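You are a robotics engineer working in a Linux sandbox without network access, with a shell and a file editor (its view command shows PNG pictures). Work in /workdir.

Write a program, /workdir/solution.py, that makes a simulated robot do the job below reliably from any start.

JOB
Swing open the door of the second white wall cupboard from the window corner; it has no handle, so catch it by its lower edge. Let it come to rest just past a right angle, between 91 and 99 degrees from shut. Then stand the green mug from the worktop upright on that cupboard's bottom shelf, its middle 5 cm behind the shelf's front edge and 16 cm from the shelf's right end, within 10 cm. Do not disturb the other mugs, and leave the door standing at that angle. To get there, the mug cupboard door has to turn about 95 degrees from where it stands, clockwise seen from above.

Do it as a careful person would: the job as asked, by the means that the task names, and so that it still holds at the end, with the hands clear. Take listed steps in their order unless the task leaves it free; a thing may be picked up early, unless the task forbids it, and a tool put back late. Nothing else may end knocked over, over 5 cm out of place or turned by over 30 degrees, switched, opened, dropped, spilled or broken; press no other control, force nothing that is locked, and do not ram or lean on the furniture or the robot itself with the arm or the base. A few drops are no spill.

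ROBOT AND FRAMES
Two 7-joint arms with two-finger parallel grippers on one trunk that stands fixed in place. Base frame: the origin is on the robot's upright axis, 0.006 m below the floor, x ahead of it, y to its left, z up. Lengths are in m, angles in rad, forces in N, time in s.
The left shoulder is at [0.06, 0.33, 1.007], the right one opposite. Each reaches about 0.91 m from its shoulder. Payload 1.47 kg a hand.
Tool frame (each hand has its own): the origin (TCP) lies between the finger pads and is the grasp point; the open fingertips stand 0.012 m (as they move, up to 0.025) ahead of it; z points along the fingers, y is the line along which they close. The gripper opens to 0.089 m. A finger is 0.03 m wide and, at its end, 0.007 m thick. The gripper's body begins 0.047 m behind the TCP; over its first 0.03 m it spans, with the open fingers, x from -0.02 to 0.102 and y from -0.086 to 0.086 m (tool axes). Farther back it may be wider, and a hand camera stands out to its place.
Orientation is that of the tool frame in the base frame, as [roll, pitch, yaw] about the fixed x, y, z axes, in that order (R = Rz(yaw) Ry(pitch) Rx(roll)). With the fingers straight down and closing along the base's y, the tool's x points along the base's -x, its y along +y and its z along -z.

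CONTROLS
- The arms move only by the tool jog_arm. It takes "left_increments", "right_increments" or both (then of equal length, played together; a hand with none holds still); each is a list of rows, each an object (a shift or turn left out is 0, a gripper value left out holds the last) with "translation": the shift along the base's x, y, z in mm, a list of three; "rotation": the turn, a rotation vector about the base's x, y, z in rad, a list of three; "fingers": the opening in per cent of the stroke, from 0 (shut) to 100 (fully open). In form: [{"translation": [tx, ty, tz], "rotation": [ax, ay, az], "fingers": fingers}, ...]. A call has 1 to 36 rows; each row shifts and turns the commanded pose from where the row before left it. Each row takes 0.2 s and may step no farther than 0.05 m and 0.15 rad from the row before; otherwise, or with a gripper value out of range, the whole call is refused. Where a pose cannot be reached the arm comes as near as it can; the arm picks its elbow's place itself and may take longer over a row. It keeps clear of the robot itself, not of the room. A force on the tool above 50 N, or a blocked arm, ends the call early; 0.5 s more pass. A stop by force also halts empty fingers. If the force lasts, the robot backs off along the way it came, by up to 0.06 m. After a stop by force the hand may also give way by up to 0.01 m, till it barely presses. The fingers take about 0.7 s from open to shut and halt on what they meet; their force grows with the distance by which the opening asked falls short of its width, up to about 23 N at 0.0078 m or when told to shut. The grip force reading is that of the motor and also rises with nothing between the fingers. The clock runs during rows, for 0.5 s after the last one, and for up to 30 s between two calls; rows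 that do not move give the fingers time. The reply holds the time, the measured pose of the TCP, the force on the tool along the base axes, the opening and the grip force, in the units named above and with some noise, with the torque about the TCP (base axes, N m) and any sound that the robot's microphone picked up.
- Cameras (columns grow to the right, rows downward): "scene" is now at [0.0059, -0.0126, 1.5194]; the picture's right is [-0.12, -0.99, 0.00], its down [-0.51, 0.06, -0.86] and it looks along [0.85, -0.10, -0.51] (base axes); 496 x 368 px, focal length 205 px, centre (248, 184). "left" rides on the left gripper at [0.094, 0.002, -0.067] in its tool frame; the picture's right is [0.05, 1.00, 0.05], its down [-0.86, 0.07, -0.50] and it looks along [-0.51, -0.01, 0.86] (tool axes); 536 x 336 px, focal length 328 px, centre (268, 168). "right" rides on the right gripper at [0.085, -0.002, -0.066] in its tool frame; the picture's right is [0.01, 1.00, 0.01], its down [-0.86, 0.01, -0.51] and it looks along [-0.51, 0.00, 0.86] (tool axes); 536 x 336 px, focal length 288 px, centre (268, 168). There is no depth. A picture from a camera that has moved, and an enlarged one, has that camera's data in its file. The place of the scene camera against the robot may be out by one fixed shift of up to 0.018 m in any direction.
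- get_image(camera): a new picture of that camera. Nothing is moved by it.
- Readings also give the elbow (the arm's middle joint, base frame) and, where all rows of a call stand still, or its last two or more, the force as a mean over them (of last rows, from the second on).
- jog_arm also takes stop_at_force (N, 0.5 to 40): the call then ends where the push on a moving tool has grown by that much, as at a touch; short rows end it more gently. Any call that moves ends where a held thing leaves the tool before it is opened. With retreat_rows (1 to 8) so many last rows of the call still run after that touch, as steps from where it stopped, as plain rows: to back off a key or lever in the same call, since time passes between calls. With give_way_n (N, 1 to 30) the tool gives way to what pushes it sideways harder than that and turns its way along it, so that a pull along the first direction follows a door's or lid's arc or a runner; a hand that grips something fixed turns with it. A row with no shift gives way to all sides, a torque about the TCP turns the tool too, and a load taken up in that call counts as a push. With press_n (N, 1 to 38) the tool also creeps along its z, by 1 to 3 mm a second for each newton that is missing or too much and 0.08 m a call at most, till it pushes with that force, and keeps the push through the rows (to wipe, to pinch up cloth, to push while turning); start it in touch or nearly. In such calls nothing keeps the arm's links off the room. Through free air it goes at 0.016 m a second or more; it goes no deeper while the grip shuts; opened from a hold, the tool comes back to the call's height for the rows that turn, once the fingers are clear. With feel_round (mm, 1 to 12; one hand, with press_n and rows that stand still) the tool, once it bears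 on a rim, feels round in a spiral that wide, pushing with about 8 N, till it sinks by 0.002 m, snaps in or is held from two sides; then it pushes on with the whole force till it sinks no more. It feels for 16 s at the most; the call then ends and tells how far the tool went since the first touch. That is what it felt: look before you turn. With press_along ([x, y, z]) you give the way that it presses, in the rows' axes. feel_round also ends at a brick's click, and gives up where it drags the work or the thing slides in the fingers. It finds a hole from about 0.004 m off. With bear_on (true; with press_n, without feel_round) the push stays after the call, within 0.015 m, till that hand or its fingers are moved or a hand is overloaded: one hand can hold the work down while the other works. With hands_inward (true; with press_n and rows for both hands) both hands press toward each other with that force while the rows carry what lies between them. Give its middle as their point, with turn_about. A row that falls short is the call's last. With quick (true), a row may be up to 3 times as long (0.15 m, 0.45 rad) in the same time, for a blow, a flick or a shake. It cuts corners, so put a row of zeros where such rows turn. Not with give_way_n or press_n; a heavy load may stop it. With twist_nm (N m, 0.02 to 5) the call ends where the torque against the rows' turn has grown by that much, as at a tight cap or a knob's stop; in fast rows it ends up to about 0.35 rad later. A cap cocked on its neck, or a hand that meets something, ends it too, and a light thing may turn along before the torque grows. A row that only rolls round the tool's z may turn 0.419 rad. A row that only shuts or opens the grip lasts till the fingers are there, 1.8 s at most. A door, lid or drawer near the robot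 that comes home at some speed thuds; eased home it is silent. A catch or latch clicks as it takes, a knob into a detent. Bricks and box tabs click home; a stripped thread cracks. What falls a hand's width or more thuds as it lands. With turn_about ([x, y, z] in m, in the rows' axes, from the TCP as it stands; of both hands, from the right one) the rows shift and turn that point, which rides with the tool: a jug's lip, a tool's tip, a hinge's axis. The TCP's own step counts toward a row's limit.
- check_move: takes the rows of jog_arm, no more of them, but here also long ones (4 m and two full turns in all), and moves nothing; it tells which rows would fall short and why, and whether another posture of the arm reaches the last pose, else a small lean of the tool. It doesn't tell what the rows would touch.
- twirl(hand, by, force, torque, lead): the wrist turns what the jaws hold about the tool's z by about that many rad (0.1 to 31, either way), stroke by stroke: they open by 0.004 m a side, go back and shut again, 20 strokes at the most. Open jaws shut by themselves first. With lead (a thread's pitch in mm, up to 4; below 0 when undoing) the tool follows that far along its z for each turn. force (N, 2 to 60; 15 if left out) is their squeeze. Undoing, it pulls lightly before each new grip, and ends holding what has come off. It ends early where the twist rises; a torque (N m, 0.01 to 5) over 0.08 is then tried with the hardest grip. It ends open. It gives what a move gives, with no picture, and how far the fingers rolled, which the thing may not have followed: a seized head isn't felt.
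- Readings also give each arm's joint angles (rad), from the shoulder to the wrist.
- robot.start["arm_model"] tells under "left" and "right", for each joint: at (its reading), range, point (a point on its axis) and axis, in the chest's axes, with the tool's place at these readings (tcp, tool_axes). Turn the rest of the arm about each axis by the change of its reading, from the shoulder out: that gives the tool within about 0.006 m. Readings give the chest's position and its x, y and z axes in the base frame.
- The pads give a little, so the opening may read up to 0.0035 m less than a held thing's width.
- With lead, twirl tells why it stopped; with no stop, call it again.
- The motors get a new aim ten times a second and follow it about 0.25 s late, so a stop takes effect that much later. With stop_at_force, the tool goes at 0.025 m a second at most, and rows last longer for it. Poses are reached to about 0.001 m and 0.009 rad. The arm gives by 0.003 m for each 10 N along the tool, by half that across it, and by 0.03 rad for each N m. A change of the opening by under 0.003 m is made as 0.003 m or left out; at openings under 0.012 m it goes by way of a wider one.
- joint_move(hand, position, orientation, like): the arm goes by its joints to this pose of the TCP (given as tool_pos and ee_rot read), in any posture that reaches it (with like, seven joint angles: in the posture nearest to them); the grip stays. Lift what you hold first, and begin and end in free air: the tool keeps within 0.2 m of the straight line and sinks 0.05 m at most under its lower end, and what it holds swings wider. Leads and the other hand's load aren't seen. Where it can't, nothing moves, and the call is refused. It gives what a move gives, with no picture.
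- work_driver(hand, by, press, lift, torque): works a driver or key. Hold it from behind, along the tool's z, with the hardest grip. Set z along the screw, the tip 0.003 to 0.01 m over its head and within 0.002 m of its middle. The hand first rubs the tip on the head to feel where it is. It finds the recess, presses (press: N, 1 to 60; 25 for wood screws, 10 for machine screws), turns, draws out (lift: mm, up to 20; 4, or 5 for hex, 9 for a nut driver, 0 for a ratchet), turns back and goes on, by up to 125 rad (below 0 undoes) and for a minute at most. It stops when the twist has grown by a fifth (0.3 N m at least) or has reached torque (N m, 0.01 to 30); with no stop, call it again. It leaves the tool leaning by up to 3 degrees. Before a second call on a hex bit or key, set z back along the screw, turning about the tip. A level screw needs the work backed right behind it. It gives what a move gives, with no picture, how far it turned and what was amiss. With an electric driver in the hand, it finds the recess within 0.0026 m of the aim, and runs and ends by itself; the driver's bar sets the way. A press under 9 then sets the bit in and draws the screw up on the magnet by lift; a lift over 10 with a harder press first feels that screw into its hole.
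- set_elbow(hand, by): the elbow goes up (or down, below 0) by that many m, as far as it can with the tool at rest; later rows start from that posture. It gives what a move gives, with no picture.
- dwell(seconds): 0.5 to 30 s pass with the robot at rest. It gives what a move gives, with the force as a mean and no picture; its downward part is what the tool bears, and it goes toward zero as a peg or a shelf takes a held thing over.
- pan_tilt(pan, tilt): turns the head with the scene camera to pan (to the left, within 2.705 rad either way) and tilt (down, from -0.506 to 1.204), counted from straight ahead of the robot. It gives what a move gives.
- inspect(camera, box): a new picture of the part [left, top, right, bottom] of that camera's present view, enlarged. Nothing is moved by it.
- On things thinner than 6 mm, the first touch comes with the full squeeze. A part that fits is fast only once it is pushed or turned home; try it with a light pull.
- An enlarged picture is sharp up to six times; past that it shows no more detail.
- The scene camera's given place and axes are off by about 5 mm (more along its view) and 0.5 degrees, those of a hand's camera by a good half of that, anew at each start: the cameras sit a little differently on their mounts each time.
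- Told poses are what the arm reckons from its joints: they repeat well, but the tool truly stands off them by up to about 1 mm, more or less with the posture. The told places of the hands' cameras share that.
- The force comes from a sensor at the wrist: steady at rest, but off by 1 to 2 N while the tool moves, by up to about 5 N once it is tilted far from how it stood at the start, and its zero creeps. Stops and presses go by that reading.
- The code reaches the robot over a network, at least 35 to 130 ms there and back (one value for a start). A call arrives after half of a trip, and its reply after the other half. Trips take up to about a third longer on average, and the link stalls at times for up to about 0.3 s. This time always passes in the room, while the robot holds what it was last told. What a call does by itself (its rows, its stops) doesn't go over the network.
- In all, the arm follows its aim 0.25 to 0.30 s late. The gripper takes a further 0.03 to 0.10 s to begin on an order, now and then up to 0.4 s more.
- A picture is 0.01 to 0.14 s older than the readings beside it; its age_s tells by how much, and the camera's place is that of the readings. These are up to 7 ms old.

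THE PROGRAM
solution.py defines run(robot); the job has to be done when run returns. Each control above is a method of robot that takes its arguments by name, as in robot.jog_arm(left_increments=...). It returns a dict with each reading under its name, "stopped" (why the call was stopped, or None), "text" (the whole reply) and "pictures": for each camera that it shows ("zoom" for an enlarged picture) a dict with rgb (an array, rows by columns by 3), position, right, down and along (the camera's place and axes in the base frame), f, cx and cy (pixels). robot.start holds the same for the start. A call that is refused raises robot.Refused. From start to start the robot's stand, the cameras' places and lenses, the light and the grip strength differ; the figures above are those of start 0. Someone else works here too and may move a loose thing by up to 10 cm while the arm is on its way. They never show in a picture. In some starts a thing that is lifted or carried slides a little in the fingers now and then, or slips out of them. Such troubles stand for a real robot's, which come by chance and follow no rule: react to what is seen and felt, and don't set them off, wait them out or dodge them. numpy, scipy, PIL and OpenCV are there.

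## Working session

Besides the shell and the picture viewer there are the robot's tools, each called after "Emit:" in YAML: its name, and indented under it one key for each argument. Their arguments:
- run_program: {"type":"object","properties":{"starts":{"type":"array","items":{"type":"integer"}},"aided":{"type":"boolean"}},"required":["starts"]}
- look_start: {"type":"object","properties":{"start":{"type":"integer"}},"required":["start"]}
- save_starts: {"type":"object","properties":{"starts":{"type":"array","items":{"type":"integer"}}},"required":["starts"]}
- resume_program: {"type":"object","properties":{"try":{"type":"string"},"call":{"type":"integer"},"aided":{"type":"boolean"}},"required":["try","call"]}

Start 0 reads:
time: 0.0
left_tool_pos: [0.3267, 0.3304, 1.2301]
left_ee_rot: [-3.141, 0.002, -3.14]
left_wrist_force: [0.0, 0.0, 0.0]
left_ft_torque: [0.0, 0.0, 0.0]
left_width: 0.089
left_finger_force: 0.1
left_joint angles: [1.562, -0.915, -0.567, 1.688, -0.559, 2.204, -2.304]
left_elbow: [0.086, 0.535, 1.221]
right_tool_pos: [0.3273, -0.3302, 1.2297]
right_ee_rot: [-3.142, 0.0, 3.142]
right_wrist_force: [0.0, 0.0, 0.0]
right_ft_torque: [0.0, 0.0, 0.0]
right_width: 0.089
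right_finger_force: 0.0
right_joint angles: [1.136, -0.731, -0.52, 1.724, -0.382, 2.046, -2.59]
right_elbow: [0.0161, -0.488, 1.2558]
chest position: [-0.0001, -0.0001, 1.0069]
chest axes: [[1.0, 0.0, 0.0], [0.0, 1.0, 0.0], [0.0, 0.0, 1.0]]
head pan, tilt: [-0.115, 0.538]
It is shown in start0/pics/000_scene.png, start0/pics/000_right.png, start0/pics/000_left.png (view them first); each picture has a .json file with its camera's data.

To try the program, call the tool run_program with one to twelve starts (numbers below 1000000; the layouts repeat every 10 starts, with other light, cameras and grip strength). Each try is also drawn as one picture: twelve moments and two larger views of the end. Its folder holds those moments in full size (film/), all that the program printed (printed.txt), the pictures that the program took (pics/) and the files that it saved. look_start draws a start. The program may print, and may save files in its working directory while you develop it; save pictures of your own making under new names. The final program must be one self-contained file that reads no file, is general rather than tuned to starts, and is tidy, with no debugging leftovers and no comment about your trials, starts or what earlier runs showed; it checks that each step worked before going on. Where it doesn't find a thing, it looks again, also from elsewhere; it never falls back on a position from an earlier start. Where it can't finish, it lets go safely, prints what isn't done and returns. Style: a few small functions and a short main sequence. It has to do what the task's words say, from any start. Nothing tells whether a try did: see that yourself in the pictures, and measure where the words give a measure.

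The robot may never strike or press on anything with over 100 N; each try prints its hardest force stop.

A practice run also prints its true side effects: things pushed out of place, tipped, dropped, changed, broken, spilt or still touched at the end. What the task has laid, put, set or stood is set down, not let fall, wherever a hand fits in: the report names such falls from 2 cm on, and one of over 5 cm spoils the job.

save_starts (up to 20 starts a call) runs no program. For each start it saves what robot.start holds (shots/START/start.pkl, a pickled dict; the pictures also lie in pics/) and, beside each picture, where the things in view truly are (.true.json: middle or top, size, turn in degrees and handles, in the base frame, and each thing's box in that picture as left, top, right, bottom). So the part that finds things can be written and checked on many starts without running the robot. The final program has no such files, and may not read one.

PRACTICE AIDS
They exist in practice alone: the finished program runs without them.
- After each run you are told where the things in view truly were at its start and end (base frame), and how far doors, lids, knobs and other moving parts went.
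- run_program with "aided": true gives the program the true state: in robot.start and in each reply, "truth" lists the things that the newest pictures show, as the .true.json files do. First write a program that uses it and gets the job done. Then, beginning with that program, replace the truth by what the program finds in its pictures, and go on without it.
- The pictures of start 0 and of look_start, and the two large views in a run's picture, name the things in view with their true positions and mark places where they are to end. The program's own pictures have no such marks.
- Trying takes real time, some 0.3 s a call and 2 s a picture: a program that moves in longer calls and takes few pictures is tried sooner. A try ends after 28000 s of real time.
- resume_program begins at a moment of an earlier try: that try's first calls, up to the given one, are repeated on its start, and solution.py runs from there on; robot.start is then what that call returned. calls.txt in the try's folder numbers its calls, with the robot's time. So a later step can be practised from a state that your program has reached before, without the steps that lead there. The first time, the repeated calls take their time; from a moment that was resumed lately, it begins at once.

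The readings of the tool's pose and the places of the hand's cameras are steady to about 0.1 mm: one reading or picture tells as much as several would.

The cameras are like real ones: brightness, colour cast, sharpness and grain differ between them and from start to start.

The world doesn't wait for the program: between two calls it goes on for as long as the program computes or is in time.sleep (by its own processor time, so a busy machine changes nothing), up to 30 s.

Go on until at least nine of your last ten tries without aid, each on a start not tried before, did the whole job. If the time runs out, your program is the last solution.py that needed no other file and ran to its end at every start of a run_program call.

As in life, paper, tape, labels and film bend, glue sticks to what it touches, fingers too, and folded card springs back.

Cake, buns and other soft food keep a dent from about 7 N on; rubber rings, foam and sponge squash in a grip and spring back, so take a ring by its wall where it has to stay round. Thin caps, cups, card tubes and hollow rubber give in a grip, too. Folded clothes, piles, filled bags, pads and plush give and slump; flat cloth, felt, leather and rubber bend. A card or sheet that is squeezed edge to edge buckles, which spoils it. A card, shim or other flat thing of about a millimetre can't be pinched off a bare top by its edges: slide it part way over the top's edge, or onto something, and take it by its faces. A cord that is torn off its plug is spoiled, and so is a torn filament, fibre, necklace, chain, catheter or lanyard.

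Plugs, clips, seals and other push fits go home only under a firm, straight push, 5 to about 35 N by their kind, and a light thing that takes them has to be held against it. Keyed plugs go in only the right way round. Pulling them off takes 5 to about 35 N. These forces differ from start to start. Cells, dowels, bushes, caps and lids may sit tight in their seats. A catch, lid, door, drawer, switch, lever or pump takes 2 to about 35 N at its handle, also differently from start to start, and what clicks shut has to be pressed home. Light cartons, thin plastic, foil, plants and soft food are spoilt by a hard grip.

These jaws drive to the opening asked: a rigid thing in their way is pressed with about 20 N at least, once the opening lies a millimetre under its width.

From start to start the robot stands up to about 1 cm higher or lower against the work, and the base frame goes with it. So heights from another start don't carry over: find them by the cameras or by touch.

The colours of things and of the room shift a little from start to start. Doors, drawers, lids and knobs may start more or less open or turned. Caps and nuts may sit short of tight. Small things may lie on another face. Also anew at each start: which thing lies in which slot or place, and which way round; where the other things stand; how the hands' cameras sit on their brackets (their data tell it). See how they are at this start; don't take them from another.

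```bash
cd /workdir; ls -laR . | head -50; cat start0/pics/*.json; nproc; python3 -c "import numpy, scipy, cv2, PIL; print(numpy.__version__, scipy.__version__, cv2.__version__, PIL.__version__)"
```

```text
.:
total 16
drwxr-xr-x  4 agent agent 4096 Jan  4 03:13 .
drwxr-xr-x 22 root  root  4096 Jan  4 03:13 ..
drwxr-xr-x  2 agent agent 4096 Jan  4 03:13 pics
drwxr-xr-x  3 agent agent 4096 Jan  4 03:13 start0

./pics:
total 8
drwxr-xr-x 2 agent agent 4096 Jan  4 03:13 .
drwxr-xr-x 4 agent agent 4096 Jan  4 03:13 ..

./start0:
total 12
drwxr-xr-x 3 agent agent 4096 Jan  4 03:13 .
drwxr-xr-x 4 agent agent 4096 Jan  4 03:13 ..
drwxr-xr-x 2 agent agent 4096 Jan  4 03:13 pics

./start0/pics:
total 748
drwxr-xr-x 2 agent agent   4096 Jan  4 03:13 .
drwxr-xr-x 3 agent agent   4096 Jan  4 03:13 ..
-rw-r--r-- 1 agent agent    200 Jan  1  1970 000_left.json
-rw-r--r-- 1 agent agent 213899 Jan  1  1970 000_left.png
-rw-r--r-- 1 agent agent    199 Jan  1  1970 000_right.json
-rw-r--r-- 1 agent agent 231195 Jan  1  1970 000_right.png
-rw-r--r-- 1 agent agent    198 Jan  1  1970 000_scene.json
-rw-r--r-- 1 agent agent 293049 Jan  1  1970 000_scene.png
{"position": [0.2321, 0.3318, 1.2979], "right": [-0.0563, 0.9974, -0.0467], "down": [0.8593, 0.0722, 0.5062], "along": [0.5083, -0.0116, -0.8612], "f": 328.0, "cx": 268.0, "cy": 168.0, "age_s": 0.019}{"position": [0.243, -0.3312, 1.2963], "right": [-0.0088, 0.9999, -0.0044], "down": [0.8624, 0.0099, 0.5063], "along": [0.5063, 0.0007, -0.8624], "f": 287.8, "cx": 268.0, "cy": 168.0, "age_s": 0.017}{"position": [0.0059, -0.0126, 1.5194], "right": [-0.1154, -0.9933, 0.0], "down": [-0.508, 0.059, -0.8593], "along": [0.8536, -0.0992, -0.5114], "f": 205.4, "cx": 248.0, "cy": 184.0, "age_s": 0.046}2
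2.3.5 1.16.1 4.12.0 12.3.0
```

View /workdir/start0/pics/000_scene.png

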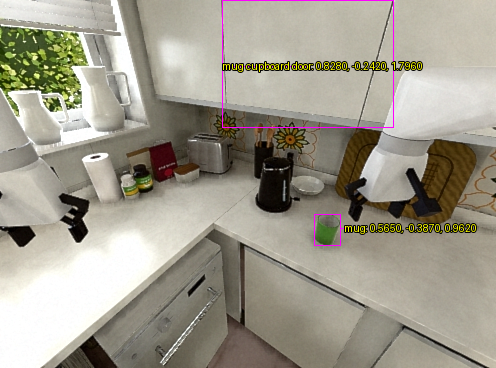

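View /workdir/start0/pics/000_right.png

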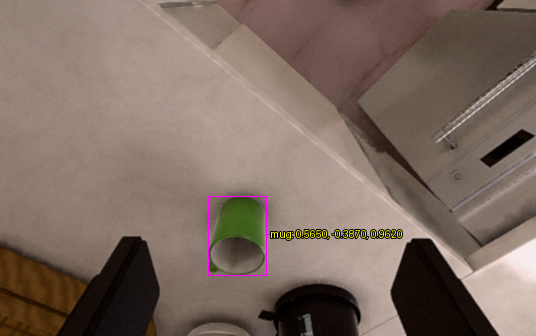

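View /workdir/start0/pics/000_left.png

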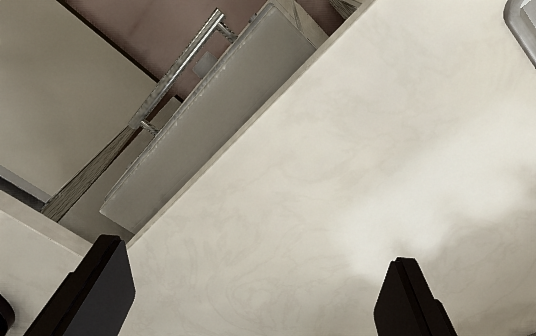

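Emit:
save_starts:
  starts: [0,1,2,3,4,5,6,7,8,9,10,11,12,13,14,15,16,17,18,19]

```text
shots/0: start.pkl, pics/000_scene.true.json, pics/000_right.true.json, pics/000_left.true.json
shots/1: start.pkl, pics/000_scene.true.json, pics/000_right.true.json, pics/000_left.true.json
shots/2: start.pkl, pics/000_scene.true.json, pics/000_right.true.json, pics/000_left.true.json
shots/3: start.pkl, pics/000_scene.true.json, pics/000_right.true.json, pics/000_left.true.json
shots/4: start.pkl, pics/000_scene.true.json, pics/000_right.true.json, pics/000_left.true.json
shots/5: start.pkl, pics/000_scene.true.json, pics/000_right.true.json, pics/000_left.true.json
shots/6: start.pkl, pics/000_scene.true.json, pics/000_right.true.json, pics/000_left.true.json
shots/7: start.pkl, pics/000_scene.true.json, pics/000_right.true.json, pics/000_left.true.json
shots/8: start.pkl, pics/000_scene.true.json, pics/000_right.true.json, pics/000_left.true.json
shots/9: start.pkl, pics/000_scene.true.json, pics/000_right.true.json, pics/000_left.true.json
shots/10: start.pkl, pics/000_scene.true.json, pics/000_right.true.json, pics/000_left.true.json
shots/11: start.pkl, pics/000_scene.true.json, pics/000_right.true.json, pics/000_left.true.json
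shots/12: start.pkl, pics/000_scene.true.json, pics/000_right.true.json, pics/000_left.true.json
shots/13: start.pkl, pics/000_scene.true.json, pics/000_right.true.json, pics/000_left.true.json
shots/14: start.pkl, pics/000_scene.true.json, pics/000_right.true.json, pics/000_left.true.json
shots/15: start.pkl, pics/000_scene.true.json, pics/000_right.true.json, pics/000_left.true.json
shots/16: start.pkl, pics/000_scene.true.json, pics/000_right.true.json, pics/000_left.true.json
shots/17: start.pkl, pics/000_scene.true.json, pics/000_right.true.json, pics/000_left.true.json
shots/18: start.pkl, pics/000_scene.true.json, pics/000_right.true.json, pics/000_left.true.json
shots/19: start.pkl, pics/000_scene.true.json, pics/000_right.true.json, pics/000_left.true.json
```

Emit:
look_start:
  start: 1

```text
time: 0.0
left_tool_pos: [0.3268, 0.3299, 1.2296]
left_ee_rot: [-3.142, 0.0, -3.142]
left_wrist_force: [0.0, 0.0, 0.0]
left_ft_torque: [0.0, 0.0, 0.0]
left_width: 0.0887
left_finger_force: 0.1
left_joint angles: [1.564, -0.915, -0.569, 1.688, -0.559, 2.204, -2.304]
left_elbow: [0.0869, 0.5349, 1.2209]
right_tool_pos: [0.3269, -0.3303, 1.2295]
right_ee_rot: [3.14, 0.0, 3.142]
right_wrist_force: [0.0, 0.0, 0.0]
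right_ft_torque: [0.0, 0.0, 0.0]
right_width: 0.0887
right_finger_force: 0.1
right_joint angles: [1.136, -0.731, -0.52, 1.724, -0.382, 2.046, -2.59]
right_elbow: [0.0161, -0.4879, 1.256]
chest position: [-0.0001, -0.0002, 1.0068]
chest axes: [[1.0, 0.0, 0.0], [0.0, 1.0, 0.0], [0.0, 0.0, 1.0]]
head pan, tilt: [-0.93, 0.562]
pictures: runs/002_start1/pics/000_scene.png, runs/002_start1/pics/000_right.png, runs/002_start1/pics/000_left.png
```

```bash
cd /workdir; for i in 0 1 2 3 4 5 6 7 8 9 10 11; do echo == $i; cat shots/$i/pics/000_scene.true.json | tr -d '\n ' ; echo; done; python3 -c "
import pickle
d=pickle.load(open('shots/0/start.pkl','rb'))
for k,v in d.items():
    if k!='pictures': print(k, repr(v))
print({k:{a:b for a,b in v.items() if a!='rgb'} for k,v in d['pictures'].items()})
"
```

```text
== 0
{"time_s":0.0,"things":[{"name":"mugcupboarddoor","centre":[0.828,-0.242,1.796],"handles":[[0.721,-0.358,1.337]],"moves":"turns","axis":[0.0,0.0,-1.0],"pivot":[0.999,-0.024,1.341],"now":0.0,"shut_open":[0.0,100.0],"box":[222,0,393,127]},{"name":"mug","centre":[0.565,-0.387,0.962],"size":[0.117,0.078,0.092],"yaw":-40.0,"tilt":0,"foot_top_z":[0.916,1.008],"handles":[[0.604,-0.42,0.969]],"box":[314,214,340,245]}]}
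== 1
{"time_s":0.0,"things":[{"name":"mugcupboarddoor","centre":[0.386,-0.839,1.784],"handles":[[0.228,-0.831,1.325]],"moves":"turns","axis":[0.0,0.0,-1.0],"pivot":[0.663,-0.83,1.329],"now":0.0,"shut_open":[0.0,100.0],"box":[215,0,385,117]},{"name":"mug","centre":[0.105,-0.73,0.95],"size":[0.117,0.078,0.092],"yaw":-90.0,"tilt":0,"foot_top_z":[0.904,0.996],"handles":[[0.106,-0.782,0.957]],"box":[307,210,334,240]}]}
== 2
{"time_s":0.0,"things":[{"name":"mugcupboarddoor","centre":[0.423,-0.829,1.797],"handles":[[0.265,-0.829,1.339]],"moves":"turns","axis":[0.0,0.0,-1.0],"pivot":[0.699,-0.806,1.343],"now":0.0,"shut_open":[0.0,100.0],"box":[228,0,410,118]},{"name":"mug","centre":[0.138,-0.734,0.964],"size":[0.117,0.078,0.092],"yaw":-87.0,"tilt":0,"foot_top_z":[0.918,1.01],"handles":[[0.14,-0.786,0.97]],"box":[325,219,355,256]}]}
== 3
{"time_s":0.0,"things":[{"name":"mugcupboarddoor","centre":[0.812,-0.327,1.794],"handles":[[0.692,-0.431,1.335]],"moves":"turns","axis":[0.0,0.0,-1.0],"pivot":[1.004,-0.128,1.339],"now":0.0,"shut_open":[0.0,100.0],"box":[247,0,424,149]},{"name":"mug","centre":[0.534,-0.444,0.96],"size":[0.117,0.078,0.092],"yaw":-46.0,"tilt":0,"foot_top_z":[0.914,1.006],"handles":[[0.57,-0.48,0.967]],"box":[332,237,361,272]}]}
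== 4
{"time_s":0.0,"things":[{"name":"mugcupboarddoor","centre":[0.441,-0.833,1.792],"handles":[[0.283,-0.835,1.333]],"moves":"turns","axis":[0.0,0.0,-1.0],"pivot":[0.717,-0.806,1.337],"now":0.0,"shut_open":[0.0,100.0],"box":[248,0,421,117]},{"name":"mug","centre":[0.154,-0.742,0.958],"size":[0.117,0.078,0.092],"yaw":-86.0,"tilt":0,"foot_top_z":[0.912,1.004],"handles":[[0.158,-0.793,0.965]],"box":[328,208,356,241]}]}
== 5
{"time_s":0.0,"things":[{"name":"mugcupboarddoor","centre":[0.43,-0.728,1.781],"handles":[[0.272,-0.733,1.322]],"moves":"turns","axis":[0.0,0.0,-1.0],"pivot":[0.705,-0.696,1.326],"now":0.0,"shut_open":[0.0,100.0],"box":[240,0,445,103]},{"name":"mug","centre":[0.141,-0.643,0.947],"size":[0.117,0.078,0.092],"yaw":-85.0,"tilt":0,"foot_top_z":[0.901,0.993],"handles":[[0.146,-0.694,0.954]],"box":[332,227,366,266]},{"name":"kettlelid","centre":[0.428,-0.713,1.116],"handles":[[0.43,-0.697,1.139]],"moves":"turns","axis":[0.99,-0.12,0.0],"pivot":[0.421,-0.771,1.116],"now":-0.0,"shut_open":[0.0,82.0],"box":[279,150,313,166]}]}
== 6
{"time_s":0.0,"things":[{"name":"mugcupboarddoor","centre":[0.767,-0.417,1.786],"handles":[[0.64,-0.51,1.327]],"moves":"turns","axis":[0.0,0.0,-1.0],"pivot":[0.976,-0.235,1.331],"now":0.0,"shut_open":[0.0,100.0],"box":[249,0,421,159]},{"name":"mug","centre":[0.481,-0.509,0.952],"size":[0.117,0.078,0.092],"yaw":-51.0,"tilt":0,"foot_top_z":[0.906,0.998],"handles":[[0.514,-0.549,0.959]],"box":[333,247,360,281]}]}
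== 7
{"time_s":0.0,"things":[{"name":"mugcupboarddoor","centre":[0.39,-0.798,1.793],"handles":[[0.232,-0.802,1.335]],"moves":"turns","axis":[0.0,0.0,-1.0],"pivot":[0.666,-0.767,1.339],"now":0.0,"shut_open":[0.0,100.0],"box":[251,0,467,136]},{"name":"mug","centre":[0.102,-0.712,0.96],"size":[0.117,0.078,0.092],"yaw":-85.0,"tilt":0,"foot_top_z":[0.914,1.006],"handles":[[0.106,-0.763,0.966]],"box":[356,250,393,290]}]}
== 8
{"time_s":0.0,"things":[{"name":"mugcupboarddoor","centre":[0.523,-0.748,1.796],"handles":[[0.365,-0.752,1.338]],"moves":"turns","axis":[0.0,0.0,-1.0],"pivot":[0.798,-0.717,1.342],"now":0.0,"shut_open":[0.0,100.0],"box":[198,0,341,141]},{"name":"mug","centre":[0.235,-0.661,0.963],"size":[0.117,0.078,0.092],"yaw":-85.0,"tilt":0,"foot_top_z":[0.917,1.009],"handles":[[0.239,-0.713,0.969]],"box":[283,232,305,263]}]}
== 9
{"time_s":0.0,"things":[{"name":"mugcupboarddoor","centre":[0.347,-0.799,1.796],"handles":[[0.189,-0.793,1.337]],"moves":"turns","axis":[0.0,0.0,-1.0],"pivot":[0.624,-0.785,1.341],"now":0.0,"shut_open":[0.0,100.0],"box":[247,0,448,126]},{"name":"mug","centre":[0.065,-0.694,0.962],"size":[0.117,0.078,0.092],"yaw":-89.0,"tilt":0,"foot_top_z":[0.916,1.008],"handles":[[0.066,-0.746,0.969]],"box":[341,230,367,253]}]}
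== 10
{"time_s":0.0,"things":[{"name":"mugcupboarddoor","centre":[0.828,-0.242,1.796],"handles":[[0.721,-0.358,1.337]],"moves":"turns","axis":[0.0,0.0,-1.0],"pivot":[0.999,-0.024,1.341],"now":0.0,"shut_open":[0.0,100.0],"box":[223,0,409,145]},{"name":"mug","centre":[0.565,-0.387,0.962],"size":[0.117,0.078,0.092],"yaw":-40.0,"tilt":0,"foot_top_z":[0.916,1.008],"handles":[[0.604,-0.42,0.969]],"box":[328,243,358,280]}]}
== 11
{"time_s":0.0,"things":[{"name":"mugcupboarddoor","centre":[0.386,-0.839,1.784],"handles":[[0.228,-0.831,1.325]],"moves":"turns","axis":[0.0,0.0,-1.0],"pivot":[0.663,-0.83,1.329],"now":0.0,"shut_open":[0.0,100.0],"box":[236,0,423,123]},{"name":"mug","centre":[0.105,-0.73,0.95],"size":[0.117,0.078,0.092],"yaw":-90.0,"tilt":0,"foot_top_z":[0.904,0.996],"handles":[[0.106,-0.782,0.957]],"box":[330,225,361,260]}]}
stopped None
text 'time: 0.0\nleft_tool_pos: [0.3267, 0.3304, 1.2301]\nleft_ee_rot: [-3.141, 0.002, -3.14]\nleft_wrist_force: [0.0, 0.0, 0.0]\nleft_ft_torque: [0.0, 0.0, 0.0]\nleft_width: 0.089\nleft_finger_force: 0.1\nleft_joint angles: [1.562, -0.915, -0.567, 1.688, -0.559, 2.204, -2.304]\nleft_elbow: [0.086, 0.535, 1.221]\nright_tool_pos: [0.3273, -0.3302, 1.2297]\nright_ee_rot: [-3.142, 0.0, 3.142]\nright_wrist_force: [0.0, 0.0, 0.0]\nright_ft_torque: [0.0, 0.0, 0.0]\nright_width: 0.089\nright_finger_force: 0.0\nright_joint angles: [1.136, -0.731, -0.52, 1.724, -0.382, 2.046, -2.59]\nright_elbow: [0.0161, -0.488, 1.2558]\nchest position: [-0.0001, -0.0001, 1.0069]\nchest axes: [[1.0, 0.0, 0.0], [0.0, 1.0, 0.0], [0.0, 0.0, 1.0]]\nhead pan, tilt: [-0.115, 0.538]'
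time 0.0
left_tool_pos [0.3267, 0.3304, 1.2301]
left_ee_rot [-3.141, 0.002, -3.14]
left_wrist_force [0.0, 0.0, 0.0]
left_ft_torque [0.0, 0.0, 0.0]
left_width 0.089
left_finger_force 0.1
left_joint angles [1.562, -0.915, -0.567, 1.688, -0.559, 2.204, -2.304]
left_elbow [0.086, 0.535, 1.221]
right_tool_pos [0.3273, -0.3302, 1.2297]
right_ee_rot [-3.142, 0.0, 3.142]
right_wrist_force [0.0, 0.0, 0.0]
right_ft_torque [0.0, 0.0, 0.0]
right_width 0.089
right_finger_force 0.0
right_joint angles [1.136, -0.731, -0.52, 1.724, -0.382, 2.046, -2.59]
right_elbow [0.0161, -0.488, 1.2558]
chest position [-0.0001, -0.0001, 1.0069]
chest axes [[1.0, 0.0, 0.0], [0.0, 1.0, 0.0], [0.0, 0.0, 1.0]]
head pan, tilt [-0.115, 0.538]
arm_model {'left': {'at': [1.56224, -0.91403, -0.56776, 1.68721, -0.55851, 2.20435, -2.30366], 'range': [[-3.05433, 3.05433], [-2.02458, 2.05949], [-3.05433, 3.05433], [-0.05236, 3.15905], [-3.05433, 3.05433], [-1.65806, 3.10669], [-3.05433, 3.05433]], 'point': [[0.06, 0.33, 0.0], [0.06, 0.33, 0.0], [0.058, 0.5621, 0.1789], [0.0865, 0.5353, 0.2139], [0.2755, 0.3866, 0.4698], [0.2755, 0.3866, 0.4698], [0.3266, 0.3302, 0.3728]], 'axis': [[0.0, 0.0, -1.0], [1.0, 0.0085, 0.0], [0.0067, -0.792, -0.6105], [0.8403, 0.3354, -0.4259], [-0.5392, 0.5987, -0.5924], [0.7424, 0.6699, 0.0013], [-0.0012, -0.0005, 1.0]], 'slides': [False, False, False, False, False, False, False], 'tcp': [0.3267, 0.3303, 0.2231], 'tool_axes': [[-1.0, -0.0013, -0.0012], [-0.0013, 1.0, 0.0005], [0.0012, 0.0005, -1.0]]}, 'right': {'at': [1.13673, -0.73059, -0.51993, 1.72508, -0.38275, 2.04605, -2.58989], 'range': [[-3.05433, 3.05433], [-2.02458, 2.05949], [-3.05433, 3.05433], [-0.05236, 3.15905], [-3.05433, 3.05433], [-1.65806, 3.10669], [-3.05433, 3.05433]], 'point': [[0.06, -0.33, 0.0], [0.06, -0.33, 0.0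], [-0.0222, -0.5074, 0.2182], [0.0157, -0.4876, 0.2486], [0.2621, -0.3698, 0.4694], [0.2621, -0.3698, 0.4694], [0.3269, -0.33, 0.3724]], 'axis': [[0.0, 0.0, 1.0], [-0.9073, 0.4206, 0.0], [-0.2806, -0.6054, 0.7448], [-0.6318, 0.7007, 0.3315], [0.7571, 0.4661, 0.4578], [-0.524, 0.8517, -0.0006], [0.0005, -0.0003, -1.0]], 'slides': [False, False, False, False, False, False, False], 'tcp': [0.327, -0.3301, 0.2226], 'tool_axes': [[-1.0, 0.0001, -0.0005], [0.0001, 1.0, -0.0003], [0.0005, -0.0003, -1.0]]}}
{'scene': {'position': array([ 0.0059, -0.0126,  1.5194]), 'right': array([-0.1154, -0.9933,  0.    ]), 'down': array([-0.508 ,  0.059 , -0.8593]), 'along': array([ 0.8536, -0.0992, -0.5114]), 'f': 205.4, 'cx': 248.0, 'cy': 184.0, 'age_s': 0.046}, 'right': {'position': array([ 0.243 , -0.3312,  1.2963]), 'right': array([-0.0088,  0.9999, -0.0044]), 'down': array([0.8624, 0.0099, 0.5063]), 'along': array([ 5.063e-01,  7.000e-04, -8.624e-01]), 'f': 287.8, 'cx': 268.0, 'cy': 168.0, 'age_s': 0.017}, 'left': {'position': array([0.2321, 0.3318, 1.2979]), 'right': array([-0.0563,  0.9974, -0.0467]), 'down': array([0.8593, 0.0722, 0.5062]), 'along': array([ 0.5083, -0.0116, -0.8612]), 'f': 328.0, 'cx': 268.0, 'cy': 168.0, 'age_s': 0.019}}
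```

```bash
cd /workdir; python3 -c "
from PIL import Image
ims=[Image.open(f'shots/{i}/pics/000_scene.png') for i in range(12)]
W=Image.new('RGB',(496*4,368*3))
for i,im in enumerate(ims): W.paste(im,((i%4)*496,(i//4)*368))
W.save('/tmp/m.png')
"
```

```text
(no output)
```

View /tmp/m.png

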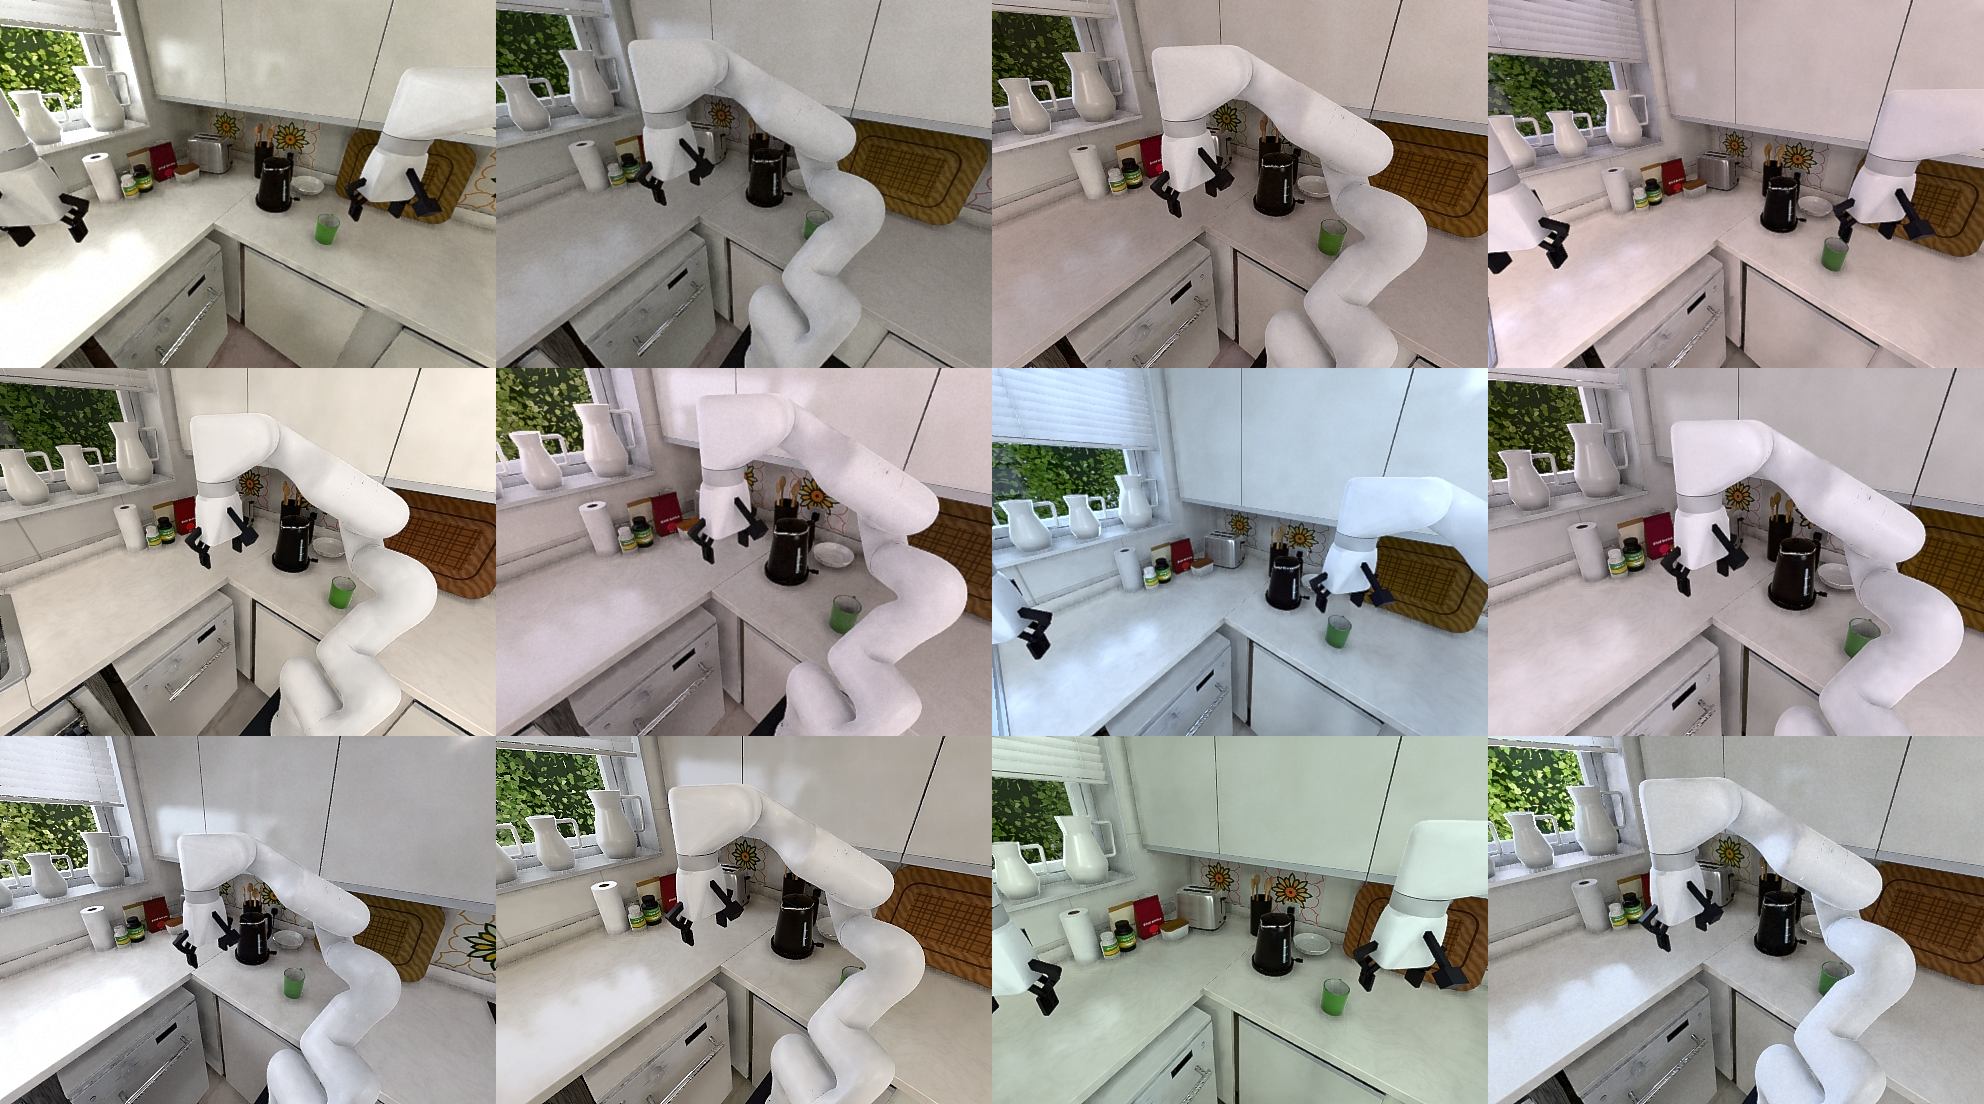

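```bash
cd /workdir; cat > /tmp/geo.py <<'E'
import json, numpy as np, pickle
for i in range(20):
    t=json.load(open(f'shots/{i}/pics/000_scene.true.json'))['things']
    d=[x for x in t if 'door' in x['name']][0]; m=[x for x in t if x['name']=='mug']
    s=pickle.load(open(f'shots/{i}/start.pkl','rb'))
    p=np.array(d['pivot']);c=np.array(d['centre']);h=np.array(d['handles'][0])
    u=(c-p)[:2];
    ang=np.degrees(np.arctan2(u[1],u[0]))
    yaw=np.radians(m[0]['yaw']) if m else 0
    # frame: X along mug yaw (into wall), Y left
    R=np.array([[np.cos(yaw),np.sin(yaw),0],[-np.sin(yaw),np.cos(yaw),0],[0,0,1]])
    f=lambda q:np.round(R@(np.array(q)-p),3)
    print(i,'ang',round(ang,1),'yaw',m[0]['yaw'],'centre',f(c),'handle',f(h),'mug',f(m[0]['centre']),'robot',f([0,0,0]),'Rsh',f([.06,-.33,1.007]),'Lsh',f([.06,.33,1.007]),s['head pan, tilt'],round(s['pictures']['scene']['f']),round(s['pictures']['right']['f']),round(s['pictures']['left']['f']), d['now'])
E
python3 /tmp/geo.py; cat shots/0/pics/000_scene.true.json; ls shots/0/pics runs/*
```

```text
0 ang -128.1 yaw -40.0 centre [ 0.009 -0.277  0.455] handle [ 0.002 -0.435 -0.004] mug [-0.099 -0.557 -0.379] robot [-0.781 -0.624 -1.341] Rsh [-0.523 -0.838 -0.334] Lsh [-0.947 -0.332 -0.334] [-0.115, 0.538] 205 288 328 0.0
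1 ang -178.1 yaw -90.0 centre [ 0.009 -0.277  0.455] handle [ 0.001 -0.435 -0.004] mug [-0.1   -0.558 -0.379] robot [-0.83  -0.663 -1.329] Rsh [-0.5   -0.603 -0.322] Lsh [-1.16  -0.603 -0.322] [-0.93, 0.562] 221 298 305 0.0
2 ang -175.2 yaw -87.0 centre [ 0.009 -0.277  0.454] handle [ 0.    -0.435 -0.004] mug [-0.101 -0.556 -0.379] robot [-0.841 -0.656 -1.343] Rsh [-0.509 -0.613 -0.336] Lsh [-1.168 -0.579 -0.336] [-0.853, 0.534] 235 345 283 0.0
3 ang -134.0 yaw -46.0 centre [ 0.01  -0.276  0.455] handle [ 0.001 -0.435 -0.004] mug [-0.099 -0.558 -0.379] robot [-0.79  -0.633 -1.339] Rsh [-0.51  -0.819 -0.332] Lsh [-0.985 -0.361 -0.332] [-0.126, 0.452] 204 300 316 0.0
4 ang -174.4 yaw -86.0 centre [ 0.008 -0.277  0.455] handle [-0.001 -0.435 -0.004] mug [-0.103 -0.557 -0.379] robot [-0.854 -0.659 -1.337] Rsh [-0.521 -0.622 -0.33 ] Lsh [-1.179 -0.576 -0.33 ] [-0.777, 0.562] 214 299 294 0.0
5 ang -173.4 yaw -85.0 centre [ 0.008 -0.277  0.455] handle [-0.001 -0.435 -0.004] mug [-0.102 -0.557 -0.379] robot [-0.755 -0.642 -1.326] Rsh [-0.421 -0.611 -0.319] Lsh [-1.078 -0.553 -0.319] [-0.737, 0.588] 238 335 282 0.0
6 ang -139.0 yaw -51.0 centre [ 0.01  -0.277  0.455] handle [ 0.002 -0.434 -0.004] mug [-0.099 -0.557 -0.379] robot [-0.797 -0.611 -1.331] Rsh [-0.503 -0.772 -0.324] Lsh [-1.016 -0.356 -0.324] [-0.22, 0.408] 194 280 310 0.0
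7 ang -173.6 yaw -85.0 centre [ 0.007 -0.278  0.454] handle [-0.003 -0.435 -0.004] mug [-0.104 -0.557 -0.379] robot [-0.822 -0.597 -1.339] Rsh [-0.488 -0.566 -0.332] Lsh [-1.146 -0.508 -0.332] [-0.777, 0.483] 256 294 303 0.0
8 ang -173.6 yaw -85.0 centre [ 0.007 -0.277  0.454] handle [-0.003 -0.434 -0.004] mug [-0.105 -0.556 -0.379] robot [-0.784 -0.732 -1.342] Rsh [-0.45  -0.701 -0.335] Lsh [-1.107 -0.644 -0.335] [-0.84, 0.447] 199 301 337 0.0
9 ang -177.1 yaw -89.0 centre [ 0.009 -0.277  0.455] handle [ 0.    -0.435 -0.004] mug [-0.101 -0.557 -0.379] robot [-0.796 -0.61  -1.341] Rsh [-0.465 -0.556 -0.334] Lsh [-1.125 -0.544 -0.334] [-0.831, 0.534] 228 294 308 0.0
10 ang -128.1 yaw -40.0 centre [ 0.009 -0.277  0.455] handle [ 0.002 -0.435 -0.004] mug [-0.099 -0.557 -0.379] robot [-0.781 -0.624 -1.341] Rsh [-0.523 -0.838 -0.334] Lsh [-0.947 -0.332 -0.334] [-0.106, 0.457] 232 303 306 0.0
11 ang -178.1 yaw -90.0 centre [ 0.009 -0.277  0.455] handle [ 0.001 -0.435 -0.004] mug [-0.1   -0.558 -0.379] robot [-0.83  -0.663 -1.329] Rsh [-0.5   -0.603 -0.322] Lsh [-1.16  -0.603 -0.322] [-0.866, 0.538] 243 290 321 0.0
12 ang -175.2 yaw -87.0 centre [ 0.009 -0.277  0.454] handle [ 0.    -0.435 -0.004] mug [-0.101 -0.556 -0.379] robot [-0.841 -0.656 -1.343] Rsh [-0.509 -0.613 -0.336] Lsh [-1.168 -0.579 -0.336] [-0.66, 0.431] 191 285 288 0.0
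13 ang -134.0 yaw -46.0 centre [ 0.01  -0.276  0.455] handle [ 0.001 -0.435 -0.004] mug [-0.099 -0.558 -0.379] robot [-0.79  -0.633 -1.339] Rsh [-0.51  -0.819 -0.332] Lsh [-0.985 -0.361 -0.332] [-0.199, 0.429] 248 348 297 0.0
14 ang -174.4 yaw -86.0 centre [ 0.008 -0.277  0.455] handle [-0.001 -0.435 -0.004] mug [-0.103 -0.557 -0.379] robot [-0.854 -0.659 -1.337] Rsh [-0.521 -0.622 -0.33 ] Lsh [-1.179 -0.576 -0.33 ] [-0.834, 0.485] 202 347 307 0.0
15 ang -173.4 yaw -85.0 centre [ 0.008 -0.277  0.455] handle [-0.001 -0.435 -0.004] mug [-0.102 -0.557 -0.379] robot [-0.755 -0.642 -1.326] Rsh [-0.421 -0.611 -0.319] Lsh [-1.078 -0.553 -0.319] [-0.836, 0.609] 215 330 336 0.0
16 ang -139.0 yaw -51.0 centre [ 0.01  -0.277  0.455] handle [ 0.002 -0.434 -0.004] mug [-0.099 -0.557 -0.379] robot [-0.797 -0.611 -1.331] Rsh [-0.503 -0.772 -0.324] Lsh [-1.016 -0.356 -0.324] [-0.333, 0.538] 250 301 296 0.0
17 ang -173.6 yaw -85.0 centre [ 0.007 -0.278  0.454] handle [-0.003 -0.435 -0.004] mug [-0.104 -0.557 -0.379] robot [-0.822 -0.597 -1.339] Rsh [-0.488 -0.566 -0.332] Lsh [-1.146 -0.508 -0.332] [-0.838, 0.613] 197 299 347 0.0
18 ang -173.6 yaw -85.0 centre [ 0.007 -0.277  0.454] handle [-0.003 -0.434 -0.004] mug [-0.105 -0.556 -0.379] robot [-0.784 -0.732 -1.342] Rsh [-0.45  -0.701 -0.335] Lsh [-1.107 -0.644 -0.335] [-0.668, 0.564] 214 332 340 0.0
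19 ang -177.1 yaw -89.0 centre [ 0.009 -0.277  0.455] handle [ 0.    -0.435 -0.004] mug [-0.101 -0.557 -0.379] robot [-0.796 -0.61  -1.341] Rsh [-0.465 -0.556 -0.334] Lsh [-1.125 -0.544 -0.334] [-0.937, 0.463] 202 278 301 0.0
{"time_s": 0.0, "things": [{"name": "mug cupboard door", "centre": [0.828, -0.242, 1.796], "handles": [[0.721, -0.358, 1.337]], "moves": "turns", "axis": [0.0, 0.0, -1.0], "pivot": [0.999, -0.024, 1.341], "now": 0.0, "shut_open": [0.0, 100.0], "box": [222, 0, 393, 127]}, {"name": "mug", "centre": [0.565, -0.387, 0.962], "size": [0.117, 0.078, 0.092], "yaw": -40.0, "tilt": 0, "foot_top_z": [0.916, 1.008], "handles": [[0.604, -0.42, 0.969]], "box": [314, 214, 340, 245]}]}runs/002_start1:
pics

shots/0/pics:
000_left.json
000_left.png
000_left.true.json
000_right.json
000_right.png
000_right.true.json
000_scene.json
000_scene.png
000_scene.true.json
```

View /workdir/runs/002_start1/pics/000_scene.png

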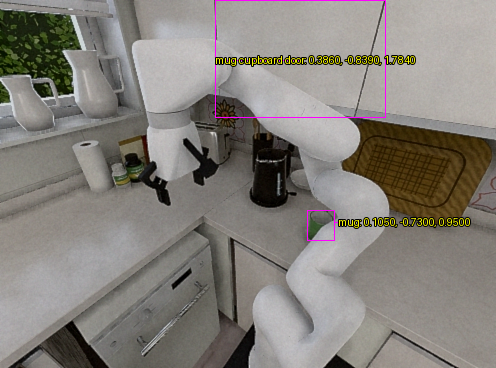

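```bash
mkdir -p /workdir/dev && cd /workdir && cat > dev/lib.py <<'E'
import numpy as np, pickle
from scipy.spatial.transform import Rotation as Rot
def unit(v): v=np.asarray(v,float); return v/np.linalg.norm(v)
def Rz(a): return Rot.from_rotvec([0,0,a]).as_matrix()
def axes(z,x):
    z=unit(z); x=unit(np.asarray(x,float)-np.dot(x,z)*z); return np.column_stack([x,np.cross(z,x),z])
class Bot:
    def __init__(s,robot):
        s.r=robot; s.last=robot.start; s.n=0; s.pics={}
    def call(s,name,**k):
        o=getattr(s.r,name)(**k)
        if 'right_tool_pos' in o: s.last=o
        return o
    def pose(s,h):
        return np.array(s.last[h+'_tool_pos']),Rot.from_euler('xyz',s.last[h+'_ee_rot']).as_matrix()
    def rows(s,h,way,step=0.04,turn=0.12,fingers=None):
        p,R=s.pose(h); rows=[]
        for q,S in way:
            S=R if S is None else S
            d=np.asarray(q)-p; w=Rot.from_matrix(S@R.T).as_rotvec()
            n=int(max(1,np.ceil(np.linalg.norm(d)/step),np.ceil(np.linalg.norm(w)/turn)))
            for i in range(n):
                r={'translation':(d/n*1000).tolist(),'rotation':(w/n).tolist()}
                if fingers is not None: r['fingers']=fingers
                rows.append(r)
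            p,R=np.asarray(q),S
        return rows
    def move(s,h,way,step=0.04,turn=0.12,fingers=None,**k):
        rows=s.rows(h,way,step,turn,fingers)
        for i in range(0,len(rows),36):
            o=s.call('jog_arm',**{h+'_increments':rows[i:i+36]},**k)
            if o['stopped']: print('stopped',o['stopped']); break
        p,R=s.pose(h)
        print(h,'err mm',np.round((p-way[-1][0])*1000,1),'q',o[h+'_joint angles'],'F',o[h+'_wrist_force'],'w',o[h+'_width'])
        return o
    def jm(s,h,p,R,like=None):
        k={} if like is None else {'like':[float(x) for x in like]}
        o=s.call('joint_move',hand=h,position=[float(x) for x in p],orientation=Rot.from_matrix(R).as_euler('xyz').tolist(),**k)
        print(h,'jm',o['stopped'],o[h+'_joint angles'],o[h+'_elbow'])
        return o
    def snap(s,name,cam,box=None):
        from PIL import Image
        o=s.r.get_image(camera=cam) if box is None else s.r.inspect(camera=cam,box=box)
        pic=o['pictures'][cam if box is None else 'zoom']
        Image.fromarray(np.asarray(pic['rgb']).astype('uint8')).save(name+'.png')
        pickle.dump((pic,o.get('truth')),open(name+'.pkl','wb'))
        return pic
def true_frame(o):
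    t=o['truth']
    t=t['things'] if isinstance(t,dict) else t
    d=[x for x in t if 'cupboard door' in x['name']][0]
    p=np.array(d['pivot']); u=np.array(d['centre'])-p
    a=np.arctan2(u[1],u[0])+np.pi/2-np.arctan2(0.009,0.277)
    return p,Rz(a)
E
cat > dev/e1.py <<'E'
def run(robot):
    b=Bot(robot)
    print(robot.start['truth'])
    O,F=true_frame(robot.start)
    W=lambda *p:O+F@np.array(p)
    D=lambda *p:F@np.array(p,float)
    o=b.call('pan_tilt',pan=-0.3,tilt=0.0); print(o['text'], o.keys())
    b.snap('a_scene','scene')
    z=b.snap('a_zoom','scene',[248,184,372,276]); print({k:v for k,v in z.items() if k!='rgb'},z['rgb'].shape)
    R=axes(D(1,0,0.0),D(0,0,-1))
    try:
        o=b.jm('right',W(-0.2,-0.55,-0.08),R); print(o['text'])
    except robot.Refused as e: print('refused',e)
    b.snap('b_right','right'); b.snap('b_scene','scene')
    o=b.move('right',[(W(-0.08,-0.55,-0.08),R)]); print(o['text'],o['pictures'].keys())
    b.snap('c_right','right'); b.snap('c_scene','scene')
    b.snap('c_zoom','right',[170,100,370,230])
E
cat dev/lib.py dev/e1.py > solution.py
```

```text
(no output)
```

Emit:
run_program:
  starts: [0]
  aided: true

```text
start 0: the program ran to its end; ended at 6 s after 10 calls; force stops 0; side effects: none; picture: runs/003_start0/film.png
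truly, at the start (base frame, m): mug cupboard door middle [0.828, -0.242, 1.796], turned to 0.0 degrees (shut 0.0, open 100.0); mug middle [0.565, -0.387, 0.962], turned -40.0 degrees
truly, at the end (base frame, m): mug cupboard door middle [0.828, -0.242, 1.796], turned to 0.0 degrees (shut 0.0, open 100.0); mug middle [0.565, -0.387, 0.962], turned -40.0 degrees; kettle lid middle [0.816, -0.232, 1.131], turned to -0.0 degrees (shut 0.0, open 82.0); kettle switch middle [0.773, -0.333, 0.954], turned to 0.0 degrees (shut 0.0, open 14.0); kettle middle [0.833, -0.255, 1.03], turned -52.0 degrees; carving board middle [0.735, -0.762, 1.085], turned -130.0 degrees; kettle base middle [0.814, -0.23, 0.928], turned -52.0 degrees
truly, parts that move: mug cupboard door turns from 0 (shut) to 100 (open) degrees: 0 at the start, 0 to 0 on the way, 0 at the end; kettle lid turns from 0 (shut) to 82 (open) degrees: -0 at the start, -0 to -0 on the way, -0 at the end; kettle switch turns from 0 (shut) to 14 (open) degrees: 0 at the start, 0 to 0 on the way, 0 at the end
 'left_finger_force', 'left_joint angles', 'left_elbow', 'right_tool_pos', 'right_ee_rot', 'right_wrist_force', 'right_ft_torque', 'right_width', 'right_finger_force', 'right_joint angles', 'right_elbow', 'chest position', 'chest axes', 'head pan, tilt', 'truth', 'pictures'])
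{'position': array([ 0.0045, -0.0331,  1.5799]), 'right': array([-0.2964, -0.9551,  0.    ]), 'down': array([-7.e-04,  2.e-04, -1.e+00]), 'along': array([ 9.551e-01, -2.964e-01, -8.000e-04]), 'f': 821.5, 'cx': 0.0, 'cy': 0.0, 'age_s': 0.024} (368, 496, 3)
right jm None [0.438, -0.609, 0.063, 2.396, -1.62, 1.189, -1.335] [-0.0541, -0.3798, 1.277]
time: 4.0
left_tool_pos: [0.3267, 0.3305, 1.2301]
left_ee_rot: [-3.141, 0.002, -3.14]
left_wrist_force: [0.2, 0.0, 0.0]
left_ft_torque: [0.01, 0.03, 0.01]
left_width: 0.089
left_finger_force: 0.1
left_joint angles: [1.562, -0.915, -0.567, 1.688, -0.559, 2.204, -2.304]
left_elbow: [0.086, 0.535, 1.221]
right_tool_pos: [0.4925, -0.3165, 1.2607]
right_ee_rot: [-0.713, 1.571, -1.41]
right_wrist_force: [0.2, 0.0, 0.3]
right_ft_torque: [0.04, 0.03, -0.02]
right_width: 0.089
right_finger_force: 0.1
right_joint angles: [0.438, -0.609, 0.063, 2.396, -1.62, 1.189, -1.335]
right_elbow: [-0.0541, -0.3798, 1.277]
chest position: [-0.0001, -0.0, 1.0069]
chest axes: [[1.0, 0.0, 0.0], [0.0, 1.0, 0.0], [0.0, 0.0, 1.0]]
head pan, tilt: [-0.3, 0.0]
right err mm [ 0.  -0.2  0.7] q [0.34, -0.382, -0.159, 2.206, -1.826, 0.93, -1.25] F [0.0, 0.2, 0.4] w 0.089
time: 5.9
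left_tool_pos: [0.3267, 0.3305, 1.2301]
left_ee_rot: [-3.141, 0.002, -3.14]
left_wrist_force: [0.1, 0.0, -0.2]
left_ft_torque: [-0.01, 0.02, 0.01]
left_width: 0.089
left_finger_force: 0.1
left_joint angles: [1.562, -0.915, -0.567, 1.688, -0.559, 2.204, -2.304]
left_elbow: [0.086, 0.535, 1.221]
right_tool_pos: [0.5844, -0.3943, 1.2617]
right_ee_rot: [2.564, 1.569, 1.864]
right_wrist_force: [0.0, 0.2, 0.4]
right_ft_torque: [0.02, 0.04, -0.02]
right_width: 0.089
right_finger_force: 0.1
right_joint angles: [0.34, -0.382, -0.159, 2.206, -1.826, 0.93, -1.25]
right_elbow: [0.0052, -0.3581, 1.298]
right joints allow a turn about the tool's z of: [4.363, -1.745]
chest position: [-0.0001, -0.0001, 1.0069]
chest axes: [[1.0, 0.0, 0.0], [0.0, 1.0, 0.0], [0.0, 0.0, 1.0]]
head pan, tilt: [-0.3, 0.0] dict_keys([])
```

```bash
cd /workdir; ls -R runs/003_start0 | head -60; head -c 1500 runs/003_start0/printed.txt; cat runs/003_start0/calls.txt | cut -c1-200
cat > dev/mont.py <<'E'
import sys
from PIL import Image
def mont(files,out,cols=3,scale=1.0):
    ims=[Image.open(f).convert('RGB') for f in files]
    ims=[i.resize((int(i.width*scale),int(i.height*scale)),Image.LANCZOS) for i in ims]
    w=max(i.width for i in ims);h=max(i.height for i in ims)
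    W=Image.new('RGB',(w*cols,h*((len(ims)+cols-1)//cols)))
    for k,i in enumerate(ims): W.paste(i,((k%cols)*w,(k//cols)*h))
    W.save(out)
if __name__=='__main__': mont(sys.argv[4:],sys.argv[1],int(sys.argv[2]),float(sys.argv[3]))
E
cd runs/003_start0; python3 ../../dev/mont.py /tmp/m.png 3 1.2 $(find . -name '[abc]_*.png' | sort)
```

```text
runs/003_start0:
a_scene.pkl
a_scene.png
a_zoom.pkl
a_zoom.png
b_right.pkl
b_right.png
b_scene.pkl
b_scene.png
c_right.pkl
c_right.png
c_scene.pkl
c_scene.png
c_zoom.pkl
c_zoom.png
calls.txt
film
film.png
pics
printed.txt
solution.py

runs/003_start0/film:
00_0s.png
01_0s.png
02_2s.png
03_2s.png
04_2s.png
05_4s.png
06_4s.png
07_6s.png
08_6s.png
09_6s.png
10_6s.png
11_6s.png

runs/003_start0/pics:
000_left.json
000_left.png
000_right.json
000_right.png
000_scene.json
000_scene.png
002_scene.json
002_scene.png
003_zoom.json
003_zoom.png
005_right.json
005_right.png
006_scene.json
006_scene.png
008_right.json
008_right.png
009_scene.json
009_scene.png
010_zoom.json
010_zoom.png
[{'name': 'mug cupboard door', 'centre': [0.828, -0.242, 1.796], 'handles': [[0.721, -0.358, 1.337]], 'moves': 'turns', 'axis': [0.0, 0.0, -1.0], 'pivot': [0.999, -0.024, 1.341], 'now': 0.0, 'shut_open': [0.0, 100.0]}, {'name': 'mug', 'centre': [0.565, -0.387, 0.962], 'size': [0.117, 0.078, 0.092], 'yaw': -40.0, 'tilt': 0, 'foot_top_z': [0.916, 1.008], 'handles': [[0.604, -0.42, 0.969]]}]
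time: 1.4
left_tool_pos: [0.3267, 0.3304, 1.2302]
left_ee_rot: [-3.141, 0.002, -3.14]
left_wrist_force: [-0.1, -0.1, 0.0]
left_ft_torque: [0.01, -0.01, 0.0]
left_width: 0.089
left_finger_force: 0.1
left_joint angles: [1.562, -0.915, -0.567, 1.688, -0.559, 2.204, -2.304]
left_elbow: [0.086, 0.535, 1.221]
right_tool_pos: [0.3273, -0.3302, 1.2297]
right_ee_rot: [-3.142, 0.0, 3.142]
right_wrist_force: [-0.1, 0.0, -0.1]
right_ft_torque: [-0.01, -0.01, 0.0]
right_width: 0.089
right_finger_force: 0.0
right_joint angles: [1.136, -0.731, -0.52, 1.724, -0.382, 2.046, -2.59]
right_elbow: [0.0161, -0.488, 1.2558]
chest position: [-0.0001, -0.0001, 1.0069]
chest axes: [[1.0, 0.0, 0.0], [0.0, 1.0, 0.0], [0.0, 0.0, 1.0]]
head pan, tilt: [-0.3, 0.002] dict_keys(['stopped', 'text', 'time', 'left_tool_pos', 'left_ee_rot', 'left_wrist_force', 'left_ft_torque', 'left_width', 'left_finger_force', 'left_joint angles', 'left_elbow', 'right_tool_pos', 'right_ee_rot', 'right_wrist_force', 'right_ft_torque', 'right_width', 'right_finger_force', 'right_joint angles', 'right_elbow', 'chest position', 'chest axes', 'hea1 1.4 s pan_tilt
2 1.5 s get_image
3 1.7 s inspect
4 4.0 s joint_move
5 4.2 s get_image
6 4.3 s get_image
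7 5.9 s jog_arm
8 6.0 s get_image
9 6.2 s get_image
10 6.4 s inspect
```

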